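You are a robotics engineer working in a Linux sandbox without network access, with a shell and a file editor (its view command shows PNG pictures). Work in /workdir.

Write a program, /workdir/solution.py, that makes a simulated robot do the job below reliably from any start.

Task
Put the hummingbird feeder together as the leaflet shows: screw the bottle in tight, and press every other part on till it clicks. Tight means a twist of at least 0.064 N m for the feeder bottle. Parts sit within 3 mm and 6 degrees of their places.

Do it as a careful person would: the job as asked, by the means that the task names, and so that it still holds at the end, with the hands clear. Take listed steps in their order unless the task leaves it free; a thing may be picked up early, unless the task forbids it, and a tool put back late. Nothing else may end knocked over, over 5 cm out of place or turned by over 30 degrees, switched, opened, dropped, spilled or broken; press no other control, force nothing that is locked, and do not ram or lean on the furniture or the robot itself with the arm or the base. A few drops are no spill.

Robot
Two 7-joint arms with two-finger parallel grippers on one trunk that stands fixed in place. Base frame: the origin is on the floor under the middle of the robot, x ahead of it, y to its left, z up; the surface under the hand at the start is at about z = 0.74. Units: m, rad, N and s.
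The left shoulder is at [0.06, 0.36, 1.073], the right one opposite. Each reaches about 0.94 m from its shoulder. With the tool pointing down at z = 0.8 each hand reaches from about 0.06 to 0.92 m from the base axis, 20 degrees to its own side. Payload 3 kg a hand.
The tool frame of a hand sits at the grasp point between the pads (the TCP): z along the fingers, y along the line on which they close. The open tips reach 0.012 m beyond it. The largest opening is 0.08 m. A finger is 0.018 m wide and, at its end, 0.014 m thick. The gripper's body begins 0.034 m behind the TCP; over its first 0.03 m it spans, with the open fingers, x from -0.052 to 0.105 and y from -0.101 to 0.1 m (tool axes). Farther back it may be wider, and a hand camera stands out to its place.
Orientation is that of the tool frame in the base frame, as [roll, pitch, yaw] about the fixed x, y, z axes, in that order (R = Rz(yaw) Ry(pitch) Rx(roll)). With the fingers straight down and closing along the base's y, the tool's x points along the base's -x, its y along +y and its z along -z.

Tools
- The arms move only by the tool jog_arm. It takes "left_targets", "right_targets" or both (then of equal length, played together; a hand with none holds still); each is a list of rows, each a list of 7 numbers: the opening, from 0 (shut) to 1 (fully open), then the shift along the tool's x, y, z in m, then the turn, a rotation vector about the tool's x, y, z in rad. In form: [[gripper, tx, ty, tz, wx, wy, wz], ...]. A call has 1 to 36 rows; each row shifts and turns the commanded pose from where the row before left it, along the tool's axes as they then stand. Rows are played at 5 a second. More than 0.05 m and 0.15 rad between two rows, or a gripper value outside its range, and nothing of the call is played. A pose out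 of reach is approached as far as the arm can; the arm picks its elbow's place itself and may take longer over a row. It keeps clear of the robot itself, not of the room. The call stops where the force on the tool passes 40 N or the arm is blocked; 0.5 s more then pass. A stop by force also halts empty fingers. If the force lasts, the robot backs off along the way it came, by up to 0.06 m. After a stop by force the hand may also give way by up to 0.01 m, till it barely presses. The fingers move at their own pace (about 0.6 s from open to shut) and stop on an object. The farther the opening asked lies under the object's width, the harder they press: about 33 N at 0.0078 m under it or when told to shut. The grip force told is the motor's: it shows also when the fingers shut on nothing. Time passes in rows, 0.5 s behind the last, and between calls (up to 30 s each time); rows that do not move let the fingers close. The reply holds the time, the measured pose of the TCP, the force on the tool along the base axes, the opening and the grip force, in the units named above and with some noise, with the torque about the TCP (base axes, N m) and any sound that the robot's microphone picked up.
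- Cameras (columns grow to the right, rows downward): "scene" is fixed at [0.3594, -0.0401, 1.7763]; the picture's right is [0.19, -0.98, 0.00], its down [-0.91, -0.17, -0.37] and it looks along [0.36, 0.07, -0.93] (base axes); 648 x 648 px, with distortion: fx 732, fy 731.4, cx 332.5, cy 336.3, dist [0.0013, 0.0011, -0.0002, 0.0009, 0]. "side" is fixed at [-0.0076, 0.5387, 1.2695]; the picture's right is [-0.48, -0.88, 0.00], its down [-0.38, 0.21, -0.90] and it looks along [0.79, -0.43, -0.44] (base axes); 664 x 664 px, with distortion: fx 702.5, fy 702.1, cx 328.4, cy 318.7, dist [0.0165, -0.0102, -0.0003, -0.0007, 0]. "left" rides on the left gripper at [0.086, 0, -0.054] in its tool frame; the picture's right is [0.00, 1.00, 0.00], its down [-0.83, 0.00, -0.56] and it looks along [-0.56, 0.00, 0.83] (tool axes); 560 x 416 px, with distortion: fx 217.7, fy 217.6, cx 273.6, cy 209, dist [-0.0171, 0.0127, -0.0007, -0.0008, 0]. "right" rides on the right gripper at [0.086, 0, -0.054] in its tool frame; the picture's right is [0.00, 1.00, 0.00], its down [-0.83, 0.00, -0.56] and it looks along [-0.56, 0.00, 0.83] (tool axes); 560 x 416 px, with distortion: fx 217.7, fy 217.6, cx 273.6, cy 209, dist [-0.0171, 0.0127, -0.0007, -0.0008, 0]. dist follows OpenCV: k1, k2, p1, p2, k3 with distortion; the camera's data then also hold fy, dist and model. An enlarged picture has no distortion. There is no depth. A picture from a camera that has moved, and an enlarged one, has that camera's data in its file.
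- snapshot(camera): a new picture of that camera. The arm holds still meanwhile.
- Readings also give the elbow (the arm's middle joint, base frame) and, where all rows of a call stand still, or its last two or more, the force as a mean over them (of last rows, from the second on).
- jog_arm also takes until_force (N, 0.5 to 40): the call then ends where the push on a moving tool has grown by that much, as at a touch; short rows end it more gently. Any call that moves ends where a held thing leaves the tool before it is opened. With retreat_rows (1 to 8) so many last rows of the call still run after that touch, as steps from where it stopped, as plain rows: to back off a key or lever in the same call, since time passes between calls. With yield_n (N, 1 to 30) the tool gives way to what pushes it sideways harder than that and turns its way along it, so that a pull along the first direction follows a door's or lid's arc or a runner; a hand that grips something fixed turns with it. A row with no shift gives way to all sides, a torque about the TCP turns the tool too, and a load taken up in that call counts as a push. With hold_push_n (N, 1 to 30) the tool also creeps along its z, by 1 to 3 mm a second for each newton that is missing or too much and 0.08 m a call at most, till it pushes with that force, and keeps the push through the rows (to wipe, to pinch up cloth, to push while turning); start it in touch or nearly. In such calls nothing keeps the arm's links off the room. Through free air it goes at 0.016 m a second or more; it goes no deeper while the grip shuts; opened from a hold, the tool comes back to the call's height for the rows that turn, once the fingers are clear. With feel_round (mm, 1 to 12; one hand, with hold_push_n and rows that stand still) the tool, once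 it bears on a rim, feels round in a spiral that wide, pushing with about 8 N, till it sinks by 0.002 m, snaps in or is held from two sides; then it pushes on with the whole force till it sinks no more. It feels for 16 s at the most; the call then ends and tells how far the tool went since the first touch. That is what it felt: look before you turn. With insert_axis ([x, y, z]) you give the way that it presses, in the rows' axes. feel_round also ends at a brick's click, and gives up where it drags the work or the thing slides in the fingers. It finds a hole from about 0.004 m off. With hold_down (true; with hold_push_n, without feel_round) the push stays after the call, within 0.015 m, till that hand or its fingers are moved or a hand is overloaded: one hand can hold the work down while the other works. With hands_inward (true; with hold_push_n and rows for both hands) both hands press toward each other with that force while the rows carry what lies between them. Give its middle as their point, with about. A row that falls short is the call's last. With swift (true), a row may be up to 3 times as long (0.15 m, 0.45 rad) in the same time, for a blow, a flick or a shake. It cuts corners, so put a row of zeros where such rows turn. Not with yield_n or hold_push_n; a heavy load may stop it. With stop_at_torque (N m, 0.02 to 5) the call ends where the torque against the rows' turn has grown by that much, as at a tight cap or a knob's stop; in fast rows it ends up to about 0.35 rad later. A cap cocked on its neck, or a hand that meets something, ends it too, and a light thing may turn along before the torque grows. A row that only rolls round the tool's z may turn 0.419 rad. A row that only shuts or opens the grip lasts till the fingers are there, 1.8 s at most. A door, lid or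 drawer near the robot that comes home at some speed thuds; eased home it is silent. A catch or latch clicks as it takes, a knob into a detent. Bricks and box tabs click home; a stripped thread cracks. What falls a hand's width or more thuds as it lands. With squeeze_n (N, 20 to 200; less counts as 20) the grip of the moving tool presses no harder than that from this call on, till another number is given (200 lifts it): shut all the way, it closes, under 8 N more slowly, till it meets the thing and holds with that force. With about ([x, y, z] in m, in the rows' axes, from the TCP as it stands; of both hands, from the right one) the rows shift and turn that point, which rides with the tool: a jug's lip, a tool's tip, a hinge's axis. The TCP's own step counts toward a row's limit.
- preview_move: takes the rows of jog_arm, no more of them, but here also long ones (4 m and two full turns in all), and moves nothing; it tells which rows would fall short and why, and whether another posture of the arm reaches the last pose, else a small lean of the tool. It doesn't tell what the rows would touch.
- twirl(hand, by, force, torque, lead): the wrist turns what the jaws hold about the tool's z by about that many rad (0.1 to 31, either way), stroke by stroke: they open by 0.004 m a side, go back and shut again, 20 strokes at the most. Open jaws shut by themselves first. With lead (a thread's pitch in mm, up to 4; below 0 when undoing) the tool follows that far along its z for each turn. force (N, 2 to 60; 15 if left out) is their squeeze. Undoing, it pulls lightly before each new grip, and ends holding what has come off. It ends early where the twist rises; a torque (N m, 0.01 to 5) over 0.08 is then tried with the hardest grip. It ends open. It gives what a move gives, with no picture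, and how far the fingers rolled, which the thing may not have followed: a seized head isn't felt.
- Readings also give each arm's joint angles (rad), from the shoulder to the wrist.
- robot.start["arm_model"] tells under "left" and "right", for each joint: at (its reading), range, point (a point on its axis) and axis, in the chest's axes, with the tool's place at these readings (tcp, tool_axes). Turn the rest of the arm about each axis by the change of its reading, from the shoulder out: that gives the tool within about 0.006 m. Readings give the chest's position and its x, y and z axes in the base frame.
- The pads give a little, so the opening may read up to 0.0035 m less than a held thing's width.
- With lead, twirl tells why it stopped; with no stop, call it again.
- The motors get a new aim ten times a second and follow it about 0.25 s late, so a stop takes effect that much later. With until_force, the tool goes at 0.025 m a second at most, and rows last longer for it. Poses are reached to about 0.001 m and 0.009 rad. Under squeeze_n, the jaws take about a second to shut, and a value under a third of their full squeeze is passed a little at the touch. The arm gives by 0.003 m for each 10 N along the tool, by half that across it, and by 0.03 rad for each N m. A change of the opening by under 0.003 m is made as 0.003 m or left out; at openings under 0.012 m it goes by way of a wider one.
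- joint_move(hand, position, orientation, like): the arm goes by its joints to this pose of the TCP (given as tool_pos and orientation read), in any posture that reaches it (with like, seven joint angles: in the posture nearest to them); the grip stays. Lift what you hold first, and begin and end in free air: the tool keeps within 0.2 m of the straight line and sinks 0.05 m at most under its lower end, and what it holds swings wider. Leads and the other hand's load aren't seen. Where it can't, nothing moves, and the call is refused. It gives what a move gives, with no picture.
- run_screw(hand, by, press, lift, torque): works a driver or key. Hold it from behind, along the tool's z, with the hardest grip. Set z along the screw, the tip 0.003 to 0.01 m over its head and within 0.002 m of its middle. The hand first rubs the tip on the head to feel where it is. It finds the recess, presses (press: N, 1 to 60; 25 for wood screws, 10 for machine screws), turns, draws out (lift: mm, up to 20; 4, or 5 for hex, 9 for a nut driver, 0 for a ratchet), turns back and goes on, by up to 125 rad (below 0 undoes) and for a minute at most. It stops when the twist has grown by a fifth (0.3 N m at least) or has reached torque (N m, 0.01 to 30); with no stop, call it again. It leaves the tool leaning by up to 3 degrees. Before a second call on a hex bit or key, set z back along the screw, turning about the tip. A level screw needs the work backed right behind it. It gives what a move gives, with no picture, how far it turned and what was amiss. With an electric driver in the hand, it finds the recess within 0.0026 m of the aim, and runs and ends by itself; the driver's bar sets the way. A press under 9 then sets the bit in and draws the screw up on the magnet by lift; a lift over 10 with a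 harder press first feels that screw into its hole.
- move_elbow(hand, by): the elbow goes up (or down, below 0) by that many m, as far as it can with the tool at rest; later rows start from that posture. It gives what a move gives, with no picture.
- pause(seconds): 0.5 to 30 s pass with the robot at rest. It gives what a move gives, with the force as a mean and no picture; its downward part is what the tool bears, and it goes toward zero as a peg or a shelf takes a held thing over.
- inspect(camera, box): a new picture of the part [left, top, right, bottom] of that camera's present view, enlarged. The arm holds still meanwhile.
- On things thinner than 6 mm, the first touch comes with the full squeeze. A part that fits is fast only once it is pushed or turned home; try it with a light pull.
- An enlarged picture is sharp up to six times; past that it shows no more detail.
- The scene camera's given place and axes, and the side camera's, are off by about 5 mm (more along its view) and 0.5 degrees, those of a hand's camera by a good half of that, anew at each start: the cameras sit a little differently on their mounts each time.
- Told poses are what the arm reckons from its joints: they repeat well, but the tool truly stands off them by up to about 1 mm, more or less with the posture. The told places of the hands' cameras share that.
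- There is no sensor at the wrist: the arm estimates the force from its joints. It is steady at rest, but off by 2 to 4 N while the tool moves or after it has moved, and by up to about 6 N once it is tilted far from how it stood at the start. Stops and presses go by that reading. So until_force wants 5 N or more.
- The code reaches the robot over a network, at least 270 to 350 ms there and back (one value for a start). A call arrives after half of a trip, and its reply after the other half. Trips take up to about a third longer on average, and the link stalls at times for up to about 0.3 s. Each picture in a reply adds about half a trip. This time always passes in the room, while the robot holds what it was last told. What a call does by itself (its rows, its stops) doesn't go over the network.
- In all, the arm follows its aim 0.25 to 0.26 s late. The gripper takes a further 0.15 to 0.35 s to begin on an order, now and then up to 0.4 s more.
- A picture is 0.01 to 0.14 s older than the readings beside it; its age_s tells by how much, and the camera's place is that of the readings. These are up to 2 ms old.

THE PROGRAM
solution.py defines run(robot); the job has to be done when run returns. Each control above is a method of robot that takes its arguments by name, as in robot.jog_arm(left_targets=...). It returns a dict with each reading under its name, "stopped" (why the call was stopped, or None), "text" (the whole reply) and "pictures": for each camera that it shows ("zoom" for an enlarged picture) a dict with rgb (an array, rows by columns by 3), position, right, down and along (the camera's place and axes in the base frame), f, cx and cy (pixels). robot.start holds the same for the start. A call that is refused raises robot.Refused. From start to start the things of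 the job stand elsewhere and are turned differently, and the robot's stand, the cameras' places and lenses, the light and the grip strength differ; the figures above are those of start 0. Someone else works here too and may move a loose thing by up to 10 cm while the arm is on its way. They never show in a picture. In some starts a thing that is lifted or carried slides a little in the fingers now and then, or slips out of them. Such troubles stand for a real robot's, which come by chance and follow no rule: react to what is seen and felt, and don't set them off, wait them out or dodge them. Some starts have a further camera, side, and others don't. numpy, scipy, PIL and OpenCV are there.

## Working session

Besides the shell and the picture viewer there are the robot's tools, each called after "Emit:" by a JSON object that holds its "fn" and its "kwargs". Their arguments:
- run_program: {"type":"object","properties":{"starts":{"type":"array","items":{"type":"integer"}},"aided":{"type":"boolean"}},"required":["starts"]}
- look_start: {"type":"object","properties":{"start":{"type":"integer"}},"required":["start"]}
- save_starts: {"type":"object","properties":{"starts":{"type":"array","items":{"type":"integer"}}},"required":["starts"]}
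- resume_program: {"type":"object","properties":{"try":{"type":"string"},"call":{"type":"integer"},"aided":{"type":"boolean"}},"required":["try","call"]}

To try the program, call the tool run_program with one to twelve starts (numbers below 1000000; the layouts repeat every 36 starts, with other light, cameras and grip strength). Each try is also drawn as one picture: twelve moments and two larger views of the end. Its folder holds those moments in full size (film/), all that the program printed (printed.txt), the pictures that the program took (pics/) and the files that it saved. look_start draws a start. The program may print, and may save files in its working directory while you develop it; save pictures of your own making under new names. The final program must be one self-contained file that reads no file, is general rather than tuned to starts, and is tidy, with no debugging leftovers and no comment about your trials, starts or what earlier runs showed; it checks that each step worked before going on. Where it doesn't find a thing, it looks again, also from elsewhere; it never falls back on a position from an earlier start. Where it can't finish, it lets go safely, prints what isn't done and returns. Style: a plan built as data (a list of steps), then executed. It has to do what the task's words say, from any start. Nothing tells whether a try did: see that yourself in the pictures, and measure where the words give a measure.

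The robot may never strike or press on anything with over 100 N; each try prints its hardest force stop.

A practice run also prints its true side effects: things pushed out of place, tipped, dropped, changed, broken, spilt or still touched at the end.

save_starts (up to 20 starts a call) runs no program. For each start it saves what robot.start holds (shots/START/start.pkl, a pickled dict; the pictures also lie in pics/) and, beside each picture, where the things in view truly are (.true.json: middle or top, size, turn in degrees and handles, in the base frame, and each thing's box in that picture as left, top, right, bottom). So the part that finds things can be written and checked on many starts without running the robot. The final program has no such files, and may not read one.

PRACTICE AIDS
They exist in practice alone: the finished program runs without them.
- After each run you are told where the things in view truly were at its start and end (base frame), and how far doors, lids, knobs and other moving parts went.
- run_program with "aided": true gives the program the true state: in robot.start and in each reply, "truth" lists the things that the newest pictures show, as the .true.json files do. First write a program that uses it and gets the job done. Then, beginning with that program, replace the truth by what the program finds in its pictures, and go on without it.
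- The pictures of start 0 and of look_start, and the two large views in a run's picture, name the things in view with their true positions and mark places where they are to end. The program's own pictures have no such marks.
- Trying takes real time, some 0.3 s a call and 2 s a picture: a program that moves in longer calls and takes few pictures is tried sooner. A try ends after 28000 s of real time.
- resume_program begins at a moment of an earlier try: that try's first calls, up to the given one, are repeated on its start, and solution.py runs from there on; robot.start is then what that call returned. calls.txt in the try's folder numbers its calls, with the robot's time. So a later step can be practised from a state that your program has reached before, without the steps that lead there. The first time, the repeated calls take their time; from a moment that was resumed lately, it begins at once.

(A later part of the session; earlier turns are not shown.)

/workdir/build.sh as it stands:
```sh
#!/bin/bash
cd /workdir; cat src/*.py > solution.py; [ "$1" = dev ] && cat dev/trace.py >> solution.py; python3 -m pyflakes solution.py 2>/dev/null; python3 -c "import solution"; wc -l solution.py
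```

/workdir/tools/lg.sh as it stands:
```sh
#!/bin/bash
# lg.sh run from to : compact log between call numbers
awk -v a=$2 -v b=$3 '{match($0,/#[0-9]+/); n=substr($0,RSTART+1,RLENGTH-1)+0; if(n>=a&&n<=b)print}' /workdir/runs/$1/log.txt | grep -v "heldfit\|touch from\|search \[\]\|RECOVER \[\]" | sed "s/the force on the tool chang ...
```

```bash
cd /workdir && cat src/f_job.py
```

```text
# ---------------------------------------------------------------- the job

@dataclass(frozen=True)
class Seat:
    """Where a part belongs in the dish's frame, and how far over that it begins to enter: at the top of its peg."""
    kind: Kind
    place: tuple
    entry: float

    def poses(self, dish):
        """The part's poses that look alike."""
        turns = np.arange(12) * np.pi / 6 if self.kind is BOTTLE else np.arange(self.kind.fold) * self.kind.period
        return np.array([dish.pose @ pose(self.place, (0, 0, turn)) for turn in turns])


COVER_SEAT = Seat(COVER, (0, 0, 0.017), 0.025)
FLOWER_SEATS = [Seat(FLOWER, tuple(polar(SEAT_RADIUS, k * QUARTER, 0.027)), 0.0095) for k in range(4)]
GUARD_SEATS = [Seat(GUARD, tuple(polar(SEAT_RADIUS, k * QUARTER, 0.0385)), 0.0072) for k in range(4)]
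BOTTLE_SEAT = Seat(BOTTLE, (0, 0, 0.026), 0.016)
CAP_SEAT = Seat(CAP, (0, 0, 0.1675), 0.012)
WOUND = 2.15            # how far the wrist is turned either way for screwing
STROKE = 0.85           # how far the bottle is turned between two looks at the dish


class Job(Hands):
    """The steps of the leaflet."""

    def __init__(self, robot):
        super().__init__(robot)
        self.last_seat = self.fitter = None     # the seat that was last filled, and by which arm
        self.lost = []                          # things that have to be found again, as they were last
        self.not_found = []                     # the kind of each that was looked for in vain

    # step 1: the dish goes where the arms can work on it

    def choose_site(self):
        bench, dish = self.bench, self.find(DISH)[0]
        peg = self.find(PEG)[0]
        spots = np.vstack((dish.xy, GRID[::4, ::4][bench.margin[::4, ::4] > 0.095]))
        reach = np.array([length(spots - arm.shoulder[:2]) for arm in self.arms])
        main = reach[self.arms.index(self.near(peg.xy, np.inf)[0])]
        away = length(spots - dish.xy)
        costs = 4 * away + 0.5 * (away > 0) + 10 * np.maximum(main - 0.68, 0)
        costs += 20 * np.maximum(0.12 - bench.margin[cells(spots)], 0)
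        costs[(main > EASY_REACH) | (main < 0.42) | (length(spots - peg.xy) < 0.165) & (away > 0)] = np.inf
        for stray in bench.hazards:
            costs[self.gap_to_dish(stray, spots) < 0.03] = np.inf
        for thing in bench.things:
            if thing.kind not in (DISH, PEG):
                costs += (1 + (thing.kind is BOTTLE)) * (self.gap_to_dish(thing, spots) < 0.012) * (away > 0)
                within = [length(thing.xy - arm.shoulder[:2]) < PLUMB_REACH for arm in self.arms]
                costs += 1.0 * any(within) * ~np.any(reach[within] <= EASY_REACH, 0)
        return spots[np.argmin(costs)]

    @staticmethod
    def gap_to_dish(thing, spots):
        corners = np.vstack(thing.pieces())[::4, :2]
        return length(spots[..., None, :] - corners).min(-1) - DISH.radius

    def place_dish(self):
        self.calibrate(self.near(self.find(PEG)[0].xy, np.inf)[0])
        self.bench.site = site = self.choose_site()
        if length(site - self.find(DISH)[0].xy) < 0.005:
            return
        arm = self.can_grip(self.find(DISH)[0], self.near(site, EASY_REACH)) or self.near(site, np.inf)[0]
        for _ in range(8):
            self.view_from_above(arm, site)
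            in_the_way = [thing for thing in self.bench.things
                          if thing.kind not in (DISH, PEG) and self.gap_to_dish(thing, site) < 0.012]
            if not in_the_way:
                dish = self.find(DISH)[0]
                self.pick(arm, dish)
                frames = np.array([upright(site, dish.yaw + k * np.pi / 6) for k in range(12)])
                return self.put_down(arm, frames, np.zeros(len(frames)))
            self.shift(in_the_way[0])
        raise Setback('the place for the dish could not be cleared')

    # steps 2 to 4 and 6: parts that are pressed on

    def workers(self):
        """The arms that can work on the dish, which is fetched back if it has been moved out of their reach."""
        reach = 0.015 + (EASY_REACH if self.bench.due(GUARD) else PLUMB_REACH)
        if not self.near(self.find(DISH)[0].xy, reach):
            self.place_dish()
        return self.near(self.find(DISH)[0].xy, reach)

    def ready(self, kind):
        """A loose part of this kind and an arm that can take it, fingers straight down, to the dish."""
        for _ in range(5):
            things = self.find(kind)
            for thing in things:
                arm = self.can_grip(thing, self.workers(), lean=0)
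                if arm:
                    return arm, thing
            self.shift(things[0])
        raise Setback(f'the {kind.name} could not be brought within reach')

    def bring_over(self, arm, seat, costs=0):
        """Carries the load to just over its seat, by a fresh look at both, and returns the tool's pose when seated."""
        dish = self.find(DISH)[0]
        for _ in range(3):
            tools, risk = self.holds(arm, seat.poses(dish))
            choice = self.easiest(arm, tools, risk + (costs(tools) if costs else 0))
            if choice is None:
                raise Setback(f'the seat of the {seat.kind.name} is out of reach')
            self.travel(arm, shifted(tools[choice], (seat.entry + 0.03) * UP))
            view = arm.look()
            self.bench.bad_poses.append(tools[choice])
            self.check_load(arm, view)
            self.identify(dish, view)
            self.bench.bad_poses.pop()
            goal = seat.poses(dish)[choice]
            if seat.kind in (FLOWER, GUARD):
                goal = goal @ pose(find_hole(view, goal, seat.entry * UP))
            goal = goal @ np.linalg.inv(arm.load.pose)
            if length(goal[:2, 3] - arm.tool[:2, 3]) < 0.015:
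                break
        if slant(goal) < np.pi - 0.35:
            raise Setback(f'the {seat.kind.name} has tipped in the fingers')
        arm.move(shifted(goal, (seat.entry + 0.012) * UP), step=0.01, until_force=10)
        arm.move(shifted(goal, (seat.entry + 0.003) * UP), step=0.005, until_force=10)
        return goal

    def set_on(self, seat):
        """Takes a part to its seat and presses it on with the fingers that hold it."""
        arm, thing = self.ready(seat.kind)
        self.pick(arm, thing, lean=0)
        goal = self.bring_over(arm, seat)
        arm.clicked = False
        if arm.touch(goal, beyond=0.006) == np.inf and not arm.clicked:
            raise Setback(f'the {seat.kind.name} did not meet its seat')

        def perched():
            return not arm.clicked and arm.tool[2, 3] - goal[2, 3] > 0.6 * seat.entry

        for options in ({}, {'feel_round': 4}):
            if perched():
                arm.jog(rest=6, hold_push_n=10, **options)
        if perched():
            raise Setback(f'the {seat.kind.name} did not go onto its seat')
        arm.press()
        self.bench.fitted.append(arm.load.moved(np.linalg.inv(self.find(DISH)[0].pose) @ goal))
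        self.last_seat, self.fitter = seat, arm
        self.let_go(arm, 0.06)

    def over_seat(self, arm, seat, turn=0.0):
        """Looks at the dish from above a part on it. Returns the view and the pose with the fingertips on that part."""
        dish = self.find(DISH)[0]
        top = self.bench.fitted[-1].pose[:3, 3] + (seat.kind.height + 0.012) * UP
        yaw = arm.bearing(dish.xy) + turn * arm.side
        self.travel(arm, hand_pose(apply(dish.pose, top) + 0.045 * UP, yaw))
        view = arm.look()
        self.identify(dish, view)
        return view, hand_pose(apply(dish.pose, top), yaw)

    def press_from_top(self, arm, seat):
        goal = self.over_seat(arm, seat)[1]
        arm.set_fingers(0.026 if seat.kind is COVER else 0)
        arm.move(shifted(goal, 0.015 * UP), step=0.01, until_force=10)
        if arm.touch(goal) < 0.008:
            arm.press(last_step=0.003)
        arm.move(shifted(arm.tool, 0.045 * UP), step=0.01)
        arm.set_fingers(WIDEST)

    def sits(self, arm, seat):
        """Whether a part is seen on its seat, from where the hand is or else from other sides."""
        for turn in (None, 0.0, -1.3):
            view = arm.look() if turn is None else self.over_seat(arm, seat, turn)[0]
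            dish = self.find(DISH)[0]
            frame, support = measure(view, dish)
            expected = self.bench.fitted[-1].moved(frame)
            if support > 0.5 and fit([view], expected, (0.0005, 0.0005, 0.003, 0.01, 0.01, 0.2))[1] > 0.4:
                self.bench.update(dish, frame, 0.001)
                return True
        return False

    def press_on(self, seat):
        if self.last_seat is not seat:
            self.set_on(seat)
        sits = self.sits(self.fitter, seat)
        if sits and not self.fitter.clicked:
            self.press_from_top(self.fitter, seat)
        if not (sits and self.fitter.clicked):
            self.last_seat = None
            part = self.bench.fitted.pop().moved(self.find(DISH)[0].pose)
            raise Setback(f'the {seat.kind.name} did not click onto its seat', part)

    # step 5: the bottle

    def ready_cap(self):
        for _ in range(2):
            cap = self.find(CAP)[0]
            if self.handy(cap.pose[None])[0] < 1.5 and self.can_grip(cap, self.workers(), lean=0):
                break
            self.shift(cap)

    def stand_bottle(self):
        """Stands the lying bottle on the draining peg, so that it can be gripped from above."""
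        if not self.find(BOTTLE)[0].lies:
            return
        peg = self.find(PEG)[0]
        arm = self.near(peg.xy, np.inf)[0]
        for _ in range(3):
            bottle = self.find(BOTTLE)[0]
            if self.can_grip(bottle, [arm], tools=upending_grips(bottle.pose)):
                break
            self.shift(bottle)
        self.inspect(arm, peg)
        self.pick(arm, self.find(BOTTLE)[0], options=lambda bottle: upending_grips(bottle.pose))
        frames = self.poses_on_peg()
        tools, risk = self.holds(arm, frames)
        aslant = np.abs(wrap(hand_yaw(tools) - arm.bearing(peg.xy)) + 0.8 * arm.side)
        costs = np.where(aslant < 0.45, risk + aslant + arm.strain(tools), np.inf)
        if costs.min() == np.inf:
            raise Setback('the bottle cannot be brought over the draining peg')
        start = self.swinging_pose(arm, peg.xy)
        self.travel(arm, start)
        arm.swing_to(placed(tools[np.argmin(costs)], start[:3, 3]))
        self.put_on_peg(arm, frames[np.argmin(costs)])
        self.point_down(arm)

    def turn_bottle(self, arm, angle, push):
        """Turns the gripped bottle clockwise, pressing down, and returns how far the dish turned with it."""
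        dish = self.find(DISH)[0]
        axis, before, count = upright(dish.xy), dish.yaw, int(angle / 0.11) + 1
        step = np.linalg.inv(arm.tool) @ axis @ pose(turn=(0, 0, -angle / count)) @ np.linalg.inv(axis) @ arm.tool
        arm.play([as_row(step)] * count, rest=0, hold_push_n=push)
        self.identify(dish, arm.look())
        dragged = wrap(before - dish.yaw - STROKE / 2, QUARTER) + STROKE / 2
        dish.pose = upright(dish.xy, before - dragged)
        return dragged

    def start_bottle(self):
        """Takes the bottle from above, sets its neck in the dish and turns till the thread holds it."""
        if not self.bench.due(BOTTLE):
            return
        self.stand_bottle()
        bottle = self.find(BOTTLE)[0]
        arm = self.near(bottle.xy, np.inf)[0]
        self.pick(arm, bottle, lean=0.25)
        goal = self.bring_over(arm, BOTTLE_SEAT, lambda tools: np.abs(arm.spin(tools) - WOUND))
        over = arm.touch(goal)
        if 0.012 < over < np.inf:
            arm.jog(rest=6, hold_push_n=8, feel_round=5)
        if over == np.inf or arm.tool[2, 3] - goal[2, 3] > 0.012:
            raise Setback('the neck of the bottle did not go into the dish')
        arm.load = None
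        self.bench.fitted.append(Thing(BOTTLE, pose(BOTTLE_SEAT.place)))
        self.turn_bottle(arm, arm.spin(arm.tool) + WOUND, 6)
        self.let_go(arm, 0.04)

    def grip_bottle(self, arm):
        """Takes a new grip on the bottle in the dish, with the wrist wound back."""
        dish = self.find(DISH)[0]
        height = TABLE + BOTTLE_SEAT.place[2] + BOTTLE.ledge + 0.017
        yaw = arm.bearing(dish.xy) + WOUND - arm.side * np.pi / 4
        self.calibrate(arm)
        arm.opening = WIDEST
        self.travel(arm, hand_pose((*dish.xy, height + 0.05), yaw))
        self.identify(dish, arm.look())
        arm.move(hand_pose((*dish.xy, height + 0.04), yaw))
        arm.move(hand_pose((*dish.xy, height), yaw), step=0.008, until_force=10)
        arm.close_on(BOTTLE)

    def tighten_bottle(self):
        """Screws the bottle down till it drags the dish round, which it presses on the table.

        That takes a twist of some 0.02 N m for each newton of the push, well over what counts as tight.
        """
        arm = self.workers()[0]
        for _ in range(7):
            self.grip_bottle(arm)
            while arm.spin(arm.tool) - STROKE > -WOUND - 0.2:
                if self.turn_bottle(arm, STROKE, 11) > 0.3:
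                    return self.let_go(arm, 0.07)
            self.let_go(arm, 0.04)
        raise Setback('the bottle did not get tight')

    def clear_hands(self):
        """Parks both hands. A load for which no place was found is lowered where it is."""
        for arm in self.arms:
            if arm.load:
                arm.touch(at_height(arm.tool, TABLE + 0.012), beyond=0)
                self.let_go(arm, 0.1)
            self.park(arm)

    # after a setback

    def traces_round(self, arm, kind, xy, z):
        """Looks round a place for a part that is not accounted for."""
        views = self.views_round(arm, xy, [(turn, z) for turn in (1.3, 0, -1.3, -2.6)])
        for view in views[::2]:
            self.bench.note(Sight(view), but=kind)
        for dish in self.bench.all(DISH) if views else ():
            frame, support = fit(views, dish)
            if support > 0.3:
                self.bench.update(dish, frame, 0.001)
        return Traces(views, kind, self.bench.things)

    def clues(self, lost):
        """Where to look for a lost part: where it was and then, if it is needed, wherever it seems to show."""
        yield lost.xy
        unsearched = self.bench.margin > 0
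        for xy in [lost.xy, *sorted(self.bench.lookouts(), key=lambda place: length(place - lost.xy))]:
            needed = self.bench.missing([lost.kind]) and self.not_found.count(lost.kind) < 2
            if needed and unsearched[cells(xy)] and self.near(xy, 0.9):
                traces = self.traces_round(self.near(xy, 0.9)[0], lost.kind, xy, 1.0)
                region = unsearched & (length(GRID - xy) < 0.3)
                for _ in range(3):
                    spot = traces.spot(region)
                    if spot is not None:
                        yield spot
                        region &= length(GRID - spot) > 0.05
                unsearched &= length(GRID - xy) > 0.2

    def stands_in_dish(self, views):
        """Whether the bottle has dropped neck first into the dish, onto the start of the thread."""
        frames = [dish.pose @ pose(BOTTLE_SEAT.place + 0.008 * UP) for dish in self.bench.all(DISH)]
        return any(fit(views, Thing(BOTTLE, frame))[1] > 0.7 for frame in frames)

    def track_down(self, lost):
        """Looks for a lost part. If it is found but does not rest as it should, returns it and the arm that saw it."""
        kind = lost.kind
        for xy in self.clues(lost):
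            arm = ([arm for arm in self.near(xy, EASY_REACH) if arm.calibrated] or self.near(xy, np.inf))[0]
            self.calibrate(arm)
            self.bench.things = [t for t in self.bench.things if t.kind is not kind or length(t.xy - xy) > kind.radius]
            ground = max(relief(self.bench.things)[cells(xy)], TABLE)
            traces = self.traces_round(arm, kind, xy, ground + kind.height + 0.06)
            if len(traces.views) < 2:
                continue
            if kind is BOTTLE and self.stands_in_dish(traces.views):
                self.bench.things = [thing for thing in self.bench.things if thing.kind is not BOTTLE]
                return self.bench.fitted.append(Thing(BOTTLE, pose(BOTTLE_SEAT.place)))
            spot = traces.spot((length(GRID - xy) < 0.08) & (self.bench.margin > 0))
            frame, support = traces.pose(xy if spot is None else spot, lost.pose[:3, 2])
            thing = Thing(kind, frame, 0.003, 3)
            resting, fits = fit(traces.views, thing.at(measure(traces.views[1], thing.at(thing.settled()))[0]))
            if fits > 0.7 and resting[:3, 2] @ frame[:3, 2] > 0.9:
                return self.bench.things.append(thing.at(resting))
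            if support > 0.4:
                return thing, arm
        self.not_found += self.bench.missing([kind])

    def make_room(self, stray):
        """Moves what is nearest to a stray part out of the way."""
        nearest = min((thing for thing in self.bench.things if thing.kind is not PEG),
                      key=lambda thing: length(thing.xy - stray.xy) - thing.kind.radius)
        if length(nearest.xy - stray.xy) > nearest.kind.radius + 0.08:
            raise Setback(f'the {stray.kind.name} lies out of reach')
        self.bench.hazards = [stray]
        if nearest.kind is DISH:
            self.place_dish()
        else:
            self.shift(nearest)
        self.bench.hazards = []

    def set_right(self, stray, arm):
        """Sets a stray part on clear table, more nearly upright than it lay, and returns it."""
        on_dish = stray.middle[2] > TABLE + 0.02 and stray.kind is not BOTTLE
        opening = stray.kind.waist + (0.006 if on_dish and stray.kind is not COVER else 0.014)
        tools, costs = stray_grips(stray)
        choice = self.easiest(arm, tools, costs + self.bench.risk(arm, tools, opening, least=0.0025 * (not on_dish)))
        if choice is None and on_dish:
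            raise Setback(f'no way to grip the {stray.kind.name} as it lies')
        if choice is None:
            self.make_room(stray)
            return stray
        self.lift(arm, stray, tools[choice], opening)
        self.put_aside(arm)
        return self.bench.things.pop()

    def recover(self, setback):
        """Gets the hands empty and out of touch, and fetches back what has got lost."""
        if setback.lost:
            self.lost = [thing for thing in self.lost if thing.kind is not setback.lost.kind] + [setback.lost]
        for arm in self.arms:
            if arm.load:
                arm.move(shifted(arm.tool, 0.035 * UP), step=0.01)
            elif arm.tool[2, 3] < 0.98:
                self.let_go(arm)
            self.point_down(arm)
            if arm.load:
                self.put_aside(arm)
                if self.bench.things[-1].kind.radius < 0.02:
                    self.lost.insert(0, self.bench.things.pop())
        for _ in range(10):
            if self.lost and self.lost[-1].kind in (DISH, PEG):
                self.search([self.lost[-1].kind], self.lost.pop().xy)
            elif self.lost:
                astray = self.track_down(self.lost[-1])
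                self.lost[-1:] = [self.set_right(*astray)] if astray else []


def make_plan():
    """The steps in the leaflet's order: what each is for, the method that does it, and its arguments."""
    return [
        ('find the parts', Job.survey),
        ('set the dish where both hands can work', Job.place_dish),
        ('press the cover on', Job.press_on, COVER_SEAT),
        *((f'press flower {n} on', Job.press_on, seat) for n, seat in enumerate(FLOWER_SEATS, 1)),
        *((f'press bee guard {n} on', Job.press_on, seat) for n, seat in enumerate(GUARD_SEATS, 1)),
        ('lay the hanger cap ready', Job.ready_cap),
        ('stand the bottle on the draining peg', Job.stand_bottle),
        ('set the bottle into the dish', Job.start_bottle),
        ('screw the bottle tight', Job.tighten_bottle),
        ('press the hanger cap on', Job.press_on, CAP_SEAT),
        ('take the hands away', Job.clear_hands),
    ]


def setback_in(action, *arguments):
    """Carries out an action and returns the setback that it met, or None."""
    try:
        action(*arguments)
    except Setback as setback:
        return setback
    except (ValueError, IndexError, cv2.error) as error:
        return Setback(f'a measurement gave nothing to go by ({error})')
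    return None


def attempt(job, purpose, action, *arguments, tries=8):
    """Carries out a step, freeing the hands after each setback. Returns whether it worked."""
    for _ in range(tries):
        setback = setback_in(action, job, *arguments)
        if not setback:
            print(f'done: {purpose}')
            return True
        for _ in range(3):
            if setback:
                print(f'setback ({purpose}): {setback}')
                setback = setback_in(job.recover, setback)
    return False


def run(robot):
    job, plan = Job(robot), make_plan()
    for index, step in enumerate(plan):
        if not attempt(job, *step):
            attempt(job, 'let go of everything', Job.clear_hands, tries=2)
            print('not done: ' + '; '.join(purpose for purpose, *_ in plan[index:]))
            return
    print('the feeder is together')
```

```bash
cd /workdir && ./build.sh dev
```

```text
2059 solution.py
```

Emit:
{"fn": "run_program", "kwargs": {"starts": [137,130], "aided": true}}

```text
start 137: the program ran to its end; ended at 904 s after 472 calls; force stops 0; side effects: none; picture: runs/042_start137/film.png
truly, at the start (base frame, m): nectar dish middle [0.751, 0.143, 0.761], turned -15.0 degrees; feeder cover middle [0.809, 0.375, 0.752], turned -79.0 degrees; feeder flower middle [0.556, 0.067, 0.749], turned -36.0 degrees; bee guard middle [0.589, -0.003, 0.748], turned 50.0 degrees; feeder flower middle [0.595, 0.518, 0.749], turned 47.0 degrees; bee guard middle [0.623, -0.256, 0.748], turned -139.0 degrees; feeder flower middle [0.56, 0.202, 0.749], turned 157.0 degrees; bee guard middle [0.864, -0.129, 0.748], turned -108.0 degrees; feeder flower middle [0.581, 0.406, 0.749], turned -54.0 degrees; bee guard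 middle [0.74, -0.257, 0.748], turned -33.0 degrees; feeder bottle middle [0.688, -0.273, 0.768], turned -75.0 degrees; hanger cap middle [0.827, -0.216, 0.76], turned -116.0 degrees; draining peg middle [0.772, -0.079, 0.761], turned -90.0 degrees
truly, at the end (base frame, m): nectar dish middle [0.643, 0.012, 0.761], turned -60.0 degrees; feeder cover middle [0.643, 0.012, 0.77], turned -150.0 degrees; feeder flower middle [0.686, 0.037, 0.776], turned 156.0 degrees; bee guard middle [0.668, -0.031, 0.787], turned 1.0 degrees; feeder flower middle [0.599, -0.013, 0.776], turned -130.0 degrees; bee guard middle [0.686, 0.037, 0.787], turned -120.0 degrees; feeder flower middle [0.668, -0.031, 0.776], turned 152.0 degrees; bee guard middle [0.618, 0.055, 0.787], turned 179.0 degrees; feeder flower middle [0.618, 0.055, 0.776], turned -59.0 degrees; bee guard middle [0.599, -0.013, 0.787], turned -59.0 degrees; feeder bottle middle [0.643, 0.012, 0.843], turned -120.0 degrees; hanger cap middle [0.643, 0.012, 0.929], turned -63.0 degrees
setback (set the dish where both hands can work): the bee guard is not as it was
the feeder is together

start 130: the program ran to its end; ended at 2609 s after 1254 calls; force stops 0; side effects: bee guard on the floor; picture: runs/042_start130/film.png
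truly, at the start (base frame, m): nectar dish middle [0.776, -0.01, 0.761], turned -32.0 degrees; feeder cover middle [0.85, 0.24, 0.752], turned 179.0 degrees; feeder flower middle [0.74, 0.288, 0.749], turned -100.0 degrees; bee guard middle [0.546, -0.169, 0.748], turned 55.0 degrees; feeder flower middle [0.605, 0.141, 0.749], turned -1.0 degrees; bee guard middle [0.577, -0.085, 0.748], turned -167.0 degrees; feeder flower middle [0.692, 0.385, 0.749], turned 118.0 degrees; bee guard middle [0.65, -0.422, 0.748], turned -134.0 degrees; feeder flower middle [0.634, 0.216, 0.749], turned -124.0 degrees; bee guard middle [0.721, -0.385, 0.748], turned -121.0 degrees; feeder bottle middle [0.551, -0.128, 0.767], turned 48.0 degrees; hanger cap middle [0.659, -0.26, 0.76], turned 71.0 degrees; draining peg middle [0.772, -0.229, 0.761], turned -90.0 degrees
truly, at the end (base frame, m): nectar dish middle [0.674, -0.001, 0.761], turned -88.0 degrees; feeder cover middle [0.674, -0.001, 0.77], turned 92.0 degrees; feeder flower middle [0.672, 0.049, 0.776], turned -86.0 degrees; bee guard middle [0.547, -0.13, 0.009], turned -125.0 degrees; feeder flower middle [0.677, -0.051, 0.776], turned 54.0 degrees; bee guard middle [0.672, 0.049, 0.787], turned -147.0 degrees; feeder flower middle [0.625, -0.003, 0.776], turned -160.0 degrees; bee guard middle [0.724, 0.001, 0.787], turned -86.0 degrees; feeder flower middle [0.724, 0.001, 0.776], turned 130.0 degrees; bee guard middle [0.677, -0.051, 0.787], turned -29.0 degrees; feeder bottle middle [0.618, 0.19, 0.768], turned 90.0 degrees; hanger cap middle [0.659, -0.26, 0.76], turned 71.0 degrees; draining peg middle [0.772, -0.229, 0.761], turned -90.0 degrees
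setback (set the dish where both hands can work): the dish slipped out of the fingers
setback (set the dish where both hands can work): the fingers did not close on the dish
setback (press bee guard 4 on): the bottle did not come down on the table
setback (press bee guard 4 on): the bottle did not come down on the table
setback (press bee guard 4 on): the bottle did not come down on the table
setback (press bee guard 4 on): the bee guard slipped out of the fingers
setback (press bee guard 4 on): no bee guard is in sight
setback (press bee guard 4 on): no bee guard is in sight
setback (press bee guard 4 on): no bee guard is in sight
setback (press bee guard 4 on): no bee guard is in sight
setback (press bee guard 4 on): no bee guard is in sight
setback (press bee guard 4 on): no bee guard is in sight
not done: press bee guard 4 on; lay the hanger cap ready; stand the bottle on the draining peg; set the bottle
```

```bash
cd /workdir && grep -n "done: press bee guard 3\|no bee guard" runs/042_start130/log.txt | head -3; n=$(grep "done: press bee guard 3" runs/042_start130/log.txt | sed 's/.*#\([0-9]*\).*/\1/'); tools/lg.sh 042_start130 $n $((n+190)) 200
```

```text
141:[512s #281] done: press bee guard 3 on
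188:[1167s #590] setback (press bee guard 4 on): no bee guard is in sight
205:[1686s #833] setback (press bee guard 4 on): no bee guard is in sight
#281] done: press bee guard 3 on
#281] pick left bottle [ 0.5503 -0.1284]
#287] saw bottle [ 0.5504 -0.1277] yaw -42.1 0.89 err=[-0.6 0.3] z=[0.735, 0.8] tilt=90
#292] holds 0.0543 at [-63.7295 0.3887 3.4994] lean 0 spin 0.83
#295] jog left {uf: 6} [0.5612, -0.2023, 0.7843] f [-0.2, 0.7, 1.2] tz 0.08 gap 0.0543 
#295] touched at [ 1.3 0.5 12.8]
#295] setback (press bee guard 4 on): the bottle did not come down on the table
#299] jog left {uf: 6} [0.5613, -0.2023, 0.7853] f [-1.5, 0.5, 2.6] tz 0.1 gap 0.0543 
#299] touched at [ 1.4 0.5 13.8]
#299] setback (press bee guard 4 on): the bottle did not come down on the table
#303] jog left {uf: 6} [0.5608, -0.2028, 0.7854] f [-0.6, 0.7, 1.9] tz 0.1 gap 0.0543 
#303] touched at [ 0.9 -0. 13.9]
#303] setback (press bee guard 4 on): the bottle did not come down on the table
#307] jog left {uf: 6} [0.5611, -0.203, 0.7848] f [-1.2, -0.6, 2.5] tz 0.08 gap 0.0543 
#307] touched at [ 1.2 -0.2 13.3]
#307] pick right bee guard [ 0.545 -0.1725]
#313] saw bee guard [ 0.5436 -0.1689] yaw -5.1 1.0 err=[-0.4 0.1] z=[0.74, 0.756] tilt=0
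#318] holds 0.0169 at [ 0.3439 0.0131 13.4997] lean 0 spin -1.17
#320] jog right {} [0.5808, -0.0895, 0.8243] f [-1.2, -0.5, -0.3] tz 0.1 gap 0.0 the held thing left the tool; the commanded p ['heard: thud']
#320] setback (press bee guard 4 on): the bee guard slipped out of the fingers
#321] jog left {} [0.5458, 0.3807, 1.1145] f [-1.6, 1.4, 1.9] tz 0.08 gap 0.0543 ['heard: thud']
#325] jog left {uf: 6} [0.6324, 0.19, 0.7771] f [-2.2, 0.3, 1.8] tz 0.07 gap 0.0543 
#325] touched at [-0.4 0.1 5.6]
#327] put bottle [0.62 0.19]
#342] stray? bee guard [ 0.5805 -0.0896] 0.82
#342] pose support -0.45
#361] stray? bee guard [ 0.5805 -0.0896] 1.00
#378] stray? bee guard [ 0.505 -0.1186] 0.82
#378] pose support -1.02
#393] stray? bee guard [ 0.8 -0.09] 1.00
#410] stray? bee guard [0.64 0.23] 1.00
#425] stray? bee guard [ 0.64 -0.41] 1.00
#440] stray? bee guard [0.8 0.39] 1.00
#455] stray? bee guard [0.5179 0.4705] 0.82
#455] pose support -1.15
#468] stray? bee guard [ 0.8 -0.57] 1.00
```

View /workdir/runs/042_start130/film.png

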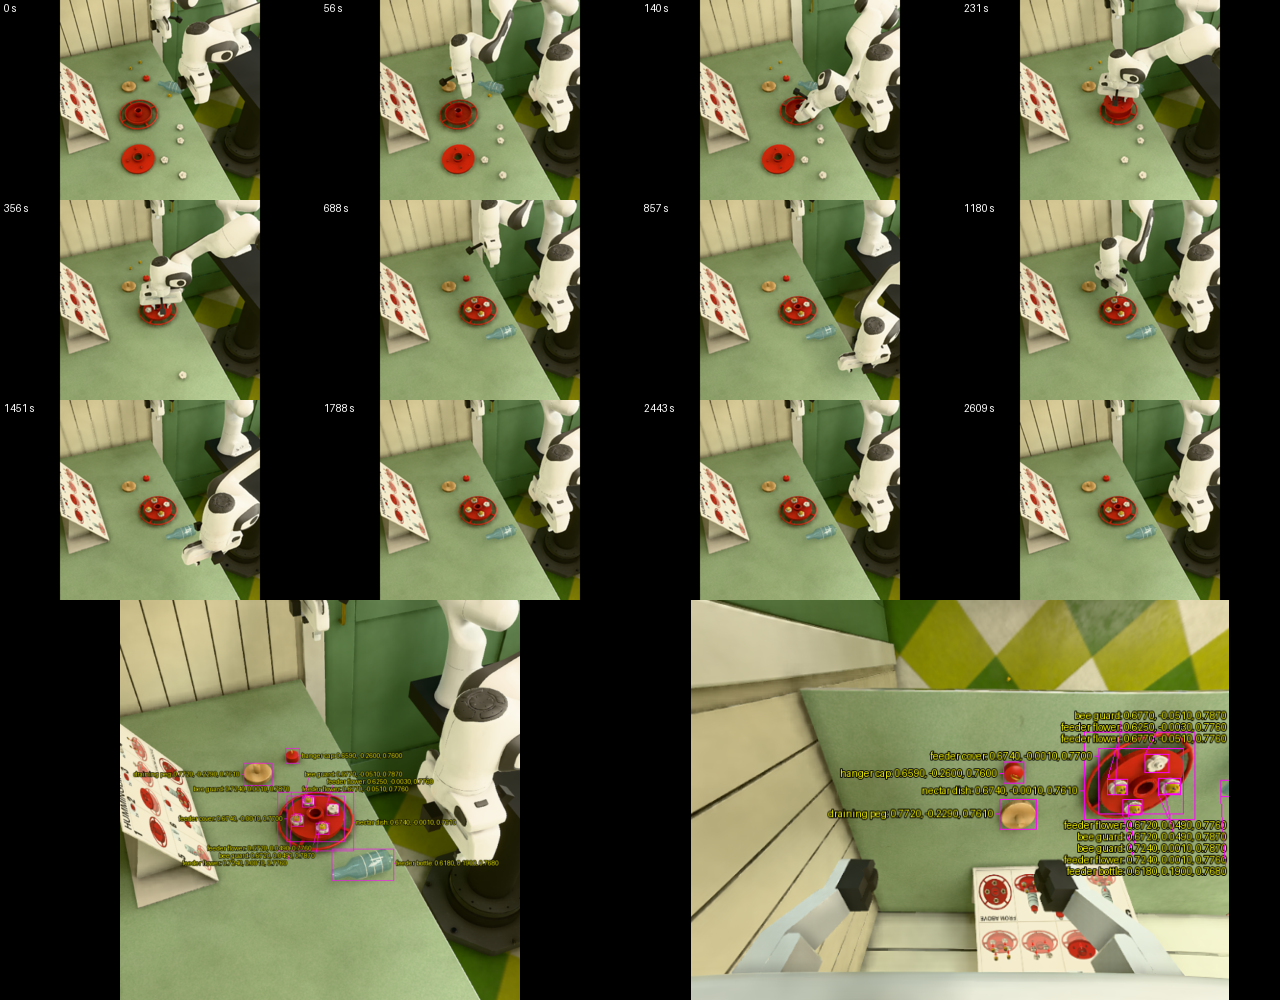

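```bash
cd /workdir && cat src/d_bench.py; sed -n 1,211p src/a_shapes.py | grep -n "def lying" -A8; grep -n "def upending_grips" -A16 src/*.py; grep -n "def relief" -A16 src/*.py
```

```text
# ---------------------------------------------------------------- what is where

PALM = np.vstack((box(np.linspace(-0.035, 0.035, 8), np.linspace(-0.102, 0.102, 21), (-0.034,)),
                  box((-0.035, 0.035), np.linspace(-0.102, 0.102, 11), (-0.06, -0.1)),
                  box(np.linspace(0.065, 0.105, 5), (-0.02, -0.007, 0.007, 0.02), (-0.044,)),
                  box((0.115,), (-0.02, 0, 0.02), (-0.06, -0.08)),
                  lathe([(60, -120), (75, -170), (75, -250)], 16)))
FOREARM = np.vstack((lathe([(45, -50), (52, -15), (52, 20), (52, 55), (50, 90), (40, 115), (20, 128)], 12),
                     box((0.07, 0.11, 0.15), (-0.04, 0.04), np.linspace(-0.03, 0.11, 5))))


def finger_points(gap):
    return np.array([(x, side * (gap / 2 + share * thick), z) for side in (-1, 1)
                     for z, thick in ((0.012, 0.014), (-0.007, 0.017), (-0.02, 0.023))
                     for x in np.linspace(-0.009, 0.009, 4) for share in np.linspace(0, 1, 4)])


def carried(frames, points):
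    """The points as each of many frames holds them."""
    return np.einsum('nij,pj->npi', frames[:, :3, :3], points) + frames[:, None, :3, 3]


def relief(things):
    """A map of how high the things stand."""
    heights = np.zeros(GRID.shape[:2], np.float32)
    for piece in sorted((piece for thing in things for piece in thing.pieces()), key=lambda p: p[:, 2].max()):
        fill_hull(heights, (piece[:, 1::-1] - CORNER[::-1]) / CELL, float(piece[:, 2].max()))
    return heights


class Bench:
    """What is known of the table: its top, what rises behind it, the loose things and the parts on the dish."""

    def __init__(self):
        self.things, self.fitted = [], []
        self.hazards = []       # parts that lie anyhow and wait to be set right
        self.bad_poses = []     # tool poses in which a grip or a look has failed
        self.bad_places = []    # places from which a part had to be moved
        self.margin = self.backdrop = self.leeway = self.site = None

    def all(self, kind):
        return sorted((t for t in self.things if t.kind is kind), key=lambda t: -t.sightings)

    def due(self, kind):
        return kind.count - sum(part.kind is kind for part in self.fitted)

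    def missing(self, kinds=KINDS):
        return [kind for kind in kinds if len(self.all(kind)) < self.due(kind)]

    def centre(self):
        return np.mean([thing.xy for thing in self.things] or GRID[self.margin > 0], 0)

    def lookouts(self):
        return GRID[::64, ::64][self.margin[::64, ::64] > 0.02]

    def drop(self, thing):
        self.things = [t for t in self.things if t is not thing]

    def standing(self, without=()):
        return [thing for thing in self.things + self.hazards if thing not in without]

    def chart(self, sights):
        """Maps the table top. What ends it, as seen from the robot, is taken to rise steeply."""
        bare, seen = sum(s.bare * 1 for s in sights), sum(s.seen * 1 for s in sights)
        top = cv2.morphologyEx((bare > 0.45 * seen).astype(np.uint8), cv2.MORPH_OPEN, disc(0.008))
        self.margin = room_inside(convex_patch(largest_patch(top)))
        for sight in sights:
            self.note(sight)
        top |= (room_inside(relief(self.things) == 0) < 0.04) & (bare > 0) | (relief(self.things) > 0)
        top = largest_patch(cv2.morphologyEx(top, cv2.MORPH_CLOSE, disc(0.025))) & (self.margin > 0)
        top = ~largest_patch(~top)
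        self.margin = room_inside(top)
        radius, sector = length(GRID), ((heading(np.moveaxis(GRID, -1, 0)) + np.pi) / 0.01).astype(int)
        near, far = np.full((2, sector.max() + 1), np.inf)
        np.minimum.at(near, sector[top], radius[top])
        beyond = ~top & (radius > near[sector] + 0.08)
        np.minimum.at(far, sector[beyond], radius[beyond])
        depth = radius - far[sector]
        self.backdrop = np.where(depth > 0, TABLE + 2 * depth, 0).astype(np.float32)
        self.leeway = room_inside(top | ~beyond & np.isfinite(near[sector]))

    def inland(self, xy):
        """The nearest place where the hand can turn all round, clear of what stands at the table's back and ends."""
        places = np.vstack(([xy], GRID[::4, ::4].reshape(-1, 2)))
        places = places[self.leeway[cells(places)] > 0.125]
        return places[np.argmin(length(places - xy))]

    def note(self, sight, measured=None, but=None):
        """Takes in what a view shows: things that are new, that have moved or that are gone."""
        self.things = [thing for thing in self.things if thing is measured or not sight.lacks(thing)]
        for new in sight.things([kind for kind in KINDS if self.due(kind) and kind is not but], self.fitted):
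            same = [t for t in self.all(new.kind) if length(t.xy - new.xy) < 2 * new.kind.radius + 0.006]
            covered = any(t.kind.radius > new.kind.radius > length(t.xy - new.xy) - t.kind.radius + 0.009
                          for t in self.things if new.kind is not BOTTLE)
            if same and measured not in same:
                self.update(same[0], new.pose, new.doubt)
            elif not same and not covered and self.margin[cells(new.xy)] > 0.012:
                self.things.append(new)

    @staticmethod
    def update(thing, frame, doubt):
        """Gives a thing a newly seen pose, unless the old one was surer and still agrees."""
        new = thing.at(frame)
        frame = new.settled()
        thing.sightings += 1
        if doubt <= thing.doubt or length(new.xy - thing.xy) > doubt + thing.doubt:
            if thing.kind is DISH:
                frame = upright(new.xy, thing.yaw + wrap(new.yaw - thing.yaw, QUARTER))
            thing.pose, thing.doubt = frame, doubt

    def risk(self, arm, tools, gap, target=None, without=(), least=0.0025):
        """For each tool pose: 0 if the hand is well clear of everything, more if it is close, inf if it would touch."""
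        ground = np.maximum(self.backdrop, TABLE)
        others = np.maximum(relief(self.standing((target, *without))), ground)
        everything = np.maximum(relief(self.standing(without)), ground)
        fingers = carried(tools, finger_points(gap))
        body = np.hstack((carried(tools, PALM), *(carried(arm.forearms(tools, s), FOREARM) for s in (-0.08, 0.08))))
        risk = np.zeros(len(tools))
        for spare, price in ((least, np.inf), (0.0025, 2), (0.0075, 0.6), (0.0125, 0.3), (0.02, 0.15)):
            touches = np.any(fingers[..., 2] < cv2.dilate(others, disc(spare))[cells(fingers)] + 0.0005, 1)
            wider = cv2.dilate(everything, disc(spare + 0.005))
            touches |= np.any(body[..., 2] < wider[cells(body)] + min(0.6 * spare, 0.004), 1)
            risk[touches] += price
        for bad in self.bad_poses:
            risk += 2 * (length(tools[:, :3, 3] - bad[:3, 3]) < 0.012) * (angle_between(tools, bad) < 0.2)
        return risk

    def room(self, without=()):
        """For each cell, how far it is to the nearest thing or to the place that is kept for the dish."""
        free = relief(self.standing(without)) == 0
        if self.site is not None:
            free &= length(GRID - self.site) > DISH.radius + 0.005
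        return room_inside(free)


def grip_across(frame, along, tilt, roll=0.0, side=np.pi):
    """A grip on a lying part, that far from its foot: the fingers tilted toward the foot and rolled about the part."""
    axes = pose(apply(frame, (0, 0, along)), heading(-frame[:, 2]) * UP) @ pose(turn=(roll, 0, 0))
    return axes @ pose(0.004 * UP, (0, -tilt, 0)) @ pose(turn=side * UP) @ DOWNWARD


def grips(thing):
    """The tool poses that grip a part."""
    kind = thing.shape()
    if thing.lies:
        return np.array([grip_across(thing.pose, along, tilt, roll, side) for along in (0.018, 0.064, 0.09, 0.118)
                         for side in (0, np.pi) for roll in (0, -0.17, 0.17, -0.33, 0.33, -0.45, 0.45)
                         for tilt in np.radians(np.arange(-50, 51, 10))])
    yaws = np.radians(np.arange(0, 360, 15))
    if thing.kind is FLOWER:
        yaws = thing.yaw + QUARTER + np.arange(10) * kind.period / 2
    if thing.kind is COVER or thing.fitted:
        yaws = thing.yaw + np.radians([a + b for a in (45, 135, 225, 315) for b in (-15, 0, 15)])
    tools = []
    for tilt in np.radians((0, -7, 7, -14, 14, -21, 21, -28, -35, -42, -46)):
        centre = apply(thing.pose, (0, 0, kind.ledge + 0.012 * np.cos(tilt) + 0.009 * abs(np.sin(tilt))))
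        short = 0.25 * kind.waist * (tilt < -0.75)      # at the end of the reach, the pads' far corners will do
        tools += [hand_pose(centre + polar(short, yaw), yaw, polar(tilt, yaw)[:2]) for yaw in yaws]
    return np.array(tools)


TILTS = np.radians((0, -7, 7, -14, 14, -21, 21, -28, -35, -42, -49))     # that the hand can have at the table


def setting_tilt(axis):
    """The tilt of the hand that brings this axis, given in the tool frame, upright."""
    return np.arctan2(-axis[..., 0], -axis[..., 2])


def stray_grips(thing):
    """Grips on a part that lies anyhow, with their costs: best across its axis, and so that it can be stood up."""
    if thing.kind is BOTTLE:
        tools = grips(thing)
        return tools, 5 * length(tools[:, :2, 3] - thing.xy) + 2.5 * np.arccos(np.clip(-tools[:, 2, 2], -1, 1))
    centre, axis = apply(thing.pose, (thing.kind.ledge + 0.008) * UP), thing.pose[:3, 2]
    tools = np.array([hand_pose(centre + polar(aside, yaw, rise), yaw, polar(tilt, yaw)[:2])
                      for tilt in TILTS for yaw in heading(axis) + np.radians(np.arange(0, 360, 15))
                      for rise in (0.004, 0.007, 0.01, 0.0135) for aside in (0, 0.005, -0.005)])
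    held = axis @ tools[:, :3, :3]
    tilt = setting_tilt(held)
    costs = 6 * np.abs(held[:, 1]) + 200 * length(tools[:, :3, 3] - centre) + np.arccos(np.clip(-tools[:, 2, 2], -1, 1))
    return tools, costs + 1.2 * np.abs(tilt) + 5 * np.abs(tilt - np.clip(tilt, TILTS.min(), TILTS.max()))


def upending_grips(frame):
    """The grips on the lying bottle from which the hand can stand it on its neck, which its camera then sees."""
    return np.array([grip_across(frame, 0.118, tilt) for tilt in np.radians((30, 25, 20))])
158:def lying(xy, neck):
159-    return tipped(BOTTLE, (xy[0], xy[1], TABLE + BOTTLE.radius), neck, QUARTER)
160-
161-
162-@dataclass(eq=False)
163-class Thing:
164-    kind: Kind
165-    pose: np.ndarray
166-    doubt: float = 0.001    # how far its place may be off
src/d_bench.py:187:def upending_grips(frame):
src/d_bench.py-188-    """The grips on the lying bottle from which the hand can stand it on its neck, which its camera then sees."""
src/d_bench.py-189-    return np.array([grip_across(frame, 0.118, tilt) for tilt in np.radians((30, 25, 20))])
src/d_bench.py:25:def relief(things):
src/d_bench.py-26-    """A map of how high the things stand."""
src/d_bench.py-27-    heights = np.zeros(GRID.shape[:2], np.float32)
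src/d_bench.py-28-    for piece in sorted((piece for thing in things for piece in thing.pieces()), key=lambda p: p[:, 2].max()):
src/d_bench.py-29-        fill_hull(heights, (piece[:, 1::-1] - CORNER[::-1]) / CELL, float(piece[:, 2].max()))
src/d_bench.py-30-    return heights
src/d_bench.py-31-
src/d_bench.py-32-
src/d_bench.py-33-class Bench:
src/d_bench.py-34-    """What is known of the table: its top, what rises behind it, the loose things and the parts on the dish."""
src/d_bench.py-35-
src/d_bench.py-36-    def __init__(self):
src/d_bench.py-37-        self.things, self.fitted = [], []
src/d_bench.py-38-        self.hazards = []       # parts that lie anyhow and wait to be set right
src/d_bench.py-39-        self.bad_poses = []     # tool poses in which a grip or a look has failed
src/d_bench.py-40-        self.bad_places = []    # places from which a part had to be moved
src/d_bench.py-41-        self.margin = self.backdrop = self.leeway = self.site = None
```

```bash
cd /workdir && awk '$1>=280 && $1<=327' runs/042_start130/arm.txt | cut -c1-120; ls runs/041_start130/film runs/041_start137/film | tr '\n' ' '
```

```text
280 jog_ r [0.672 0.048 0.848] e [ 0.3  -0.2   1.22] q [ 0.58  0.85  0.01  1.36 -0.02  0.93 -0.78]
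282 jog_ r [ 0.553 -0.381  1.079] e [ 0.09 -0.38  1.4 ] q [ 0.28 -0.18 -0.31  2.24 -0.06  1.08 -0.  ]
284 jog_ l [0.55  0.381 1.108] e [0.08 0.39 1.4 ] q [ 0.38 -0.21 -0.39  2.19 -0.08  1.15  0.02]
285 join l [0.55  0.382 1.108] e [0.08 0.36 1.4 ] q [-0.04 -0.2  -0.    2.19  0.    1.15 -0.05]
286 jog_ l [ 0.56  -0.137  0.862] e [0.28 0.2  1.25] q [ 0.53  0.75  0.3   1.55 -0.28  0.88  0.21]
289 jog_ l [ 0.559 -0.137  0.814] e [0.29 0.19 1.23] q [ 0.54  0.83  0.29  1.53 -0.28  0.82  0.21]
290 jog_ l [ 0.56  -0.136  0.772] e [0.3  0.18 1.2 ] q [ 0.56  0.92  0.27  1.51 -0.31  0.76  0.21]
291 jog_ l [ 0.56  -0.136  0.772] e [0.3  0.18 1.2 ] q [ 0.56  0.92  0.26  1.51 -0.31  0.76  0.21]
292 jog_ l [ 0.559 -0.136  0.807] e [0.29 0.19 1.22] q [ 0.55  0.84  0.28  1.54 -0.3   0.8   0.21]
294 jog_ l [ 0.56  -0.202  0.796] e [0.3  0.16 1.16] q [ 0.57  1.05  0.4   1.22 -0.43  0.95 -0.53]
295 jog_ l [ 0.561 -0.202  0.784] e [0.31 0.16 1.16] q [ 0.58  1.08  0.39  1.2  -0.44  0.94 -0.54]
296 jog_ l [ 0.56  -0.203  0.819] e [0.3  0.17 1.18] q [ 0.57  1.01  0.41  1.23 -0.42  0.98 -0.54]
298 jog_ l [ 0.56  -0.202  0.796] e [0.3  0.16 1.16] q [ 0.57  1.05  0.4   1.22 -0.42  0.96 -0.54]
299 jog_ l [ 0.561 -0.202  0.785] e [0.3  0.16 1.16] q [ 0.58  1.08  0.39  1.19 -0.42  0.95 -0.53]
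300 jog_ l [ 0.56  -0.203  0.82 ] e [0.3  0.17 1.18] q [ 0.57  1.01  0.4   1.23 -0.41  0.99 -0.54]
302 jog_ l [ 0.56  -0.202  0.797] e [0.3  0.16 1.16] q [ 0.58  1.05  0.39  1.22 -0.42  0.96 -0.54]
303 jog_ l [ 0.561 -0.203  0.785] e [0.31 0.16 1.16] q [ 0.59  1.08  0.39  1.2  -0.42  0.95 -0.55]
304 jog_ l [ 0.56  -0.203  0.821] e [0.3  0.17 1.18] q [ 0.57  1.01  0.4   1.23 -0.41  0.98 -0.55]
306 jog_ l [ 0.56  -0.203  0.796] e [0.3  0.16 1.16] q [ 0.58  1.05  0.39  1.22 -0.41  0.95 -0.55]
307 jog_ l [ 0.561 -0.203  0.785] e [0.3  0.16 1.16] q [ 0.59  1.07  0.38  1.2  -0.42  0.94 -0.55]
308 jog_ l [0.546 0.38  1.08 ] e [0.08 0.36 1.4 ] q [-0.11 -0.19  0.06  2.26  0.02  1.08 -0.05]
310 jog_ r [ 0.552 -0.381  1.109] e [ 0.08 -0.38  1.4 ] q [ 0.28 -0.2  -0.3   2.18 -0.06  1.15  0.  ]
311 join r [ 0.552 -0.381  1.109] e [ 0.08 -0.36  1.4 ] q [-0.02 -0.19 -0.02  2.18  0.    1.15 -0.05]
312 jog_ r [ 0.545 -0.172  0.814] e [ 0.25 -0.31  1.33] q [ 0.22  0.39  0.13  2.32 -0.11  0.44  0.44]
315 jog_ r [ 0.544 -0.17   0.775] e [ 0.27 -0.3   1.31] q [ 0.26  0.49  0.1   2.3  -0.14  0.36  0.48]
316 jog_ r [ 0.544 -0.169  0.754] e [ 0.29 -0.29  1.3 ] q [ 0.27  0.55  0.09  2.28 -0.15  0.32  0.49]
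317 jog_ r [ 0.544 -0.169  0.754] e [ 0.29 -0.29  1.3 ] q [ 0.27  0.55  0.09  2.28 -0.15  0.32  0.49]
318 jog_ r [ 0.544 -0.169  0.789] e [ 0.26 -0.3   1.32] q [ 0.26  0.46  0.11  2.31 -0.13  0.38  0.47]
320 jog_ r [ 0.581 -0.09   0.824] e [ 0.27 -0.29  1.31] q [ 0.26  0.51  0.22  2.08 -0.2   0.58  0.31]
321 jog_ l [0.546 0.381 1.114] e [0.07 0.36 1.4 ] q [-0.11 -0.22  0.06  2.2   0.02  1.16 -0.05]
322 jog_ r [ 0.55 -0.38  1.08] e [ 0.08 -0.36  1.4 ] q [-0.09 -0.18  0.05  2.25  0.01  1.07 -0.04]
324 jog_ l [0.633 0.19  0.797] e [0.3  0.31 1.29] q [ 0.14  0.59  0.15  2.02 -0.15  0.54  0.39]
325 jog_ l [0.632 0.19  0.777] e [0.31 0.31 1.28] q [ 0.15  0.63  0.13  2.01 -0.17  0.51  0.39]
326 jog_ l [0.632 0.19  0.777] e [0.31 0.31 1.28] q [ 0.15  0.63  0.13  2.01 -0.17  0.51  0.39]
327 jog_ l [0.632 0.19  0.827] e [0.28 0.32 1.31] q [ 0.14  0.52  0.15  2.04 -0.14  0.6   0.38]
runs/041_start130/film: 00_0s.png 01_43s.png 02_98s.png 03_138s.png 04_221s.png 05_306s.png 06_473s.png 07_652s.png 08_810s.png 09_953s.png 10_1184s.png 11_1337s.png  runs/041_start137/film: 00_0s.png 01_43s.png 02_70s.png 03_113s.png 04_158s.png 05_199s.png 06_278s.png 07_346s.png 08_479s.png 09_657s.png 10_732s.png 11_856s.png 
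```

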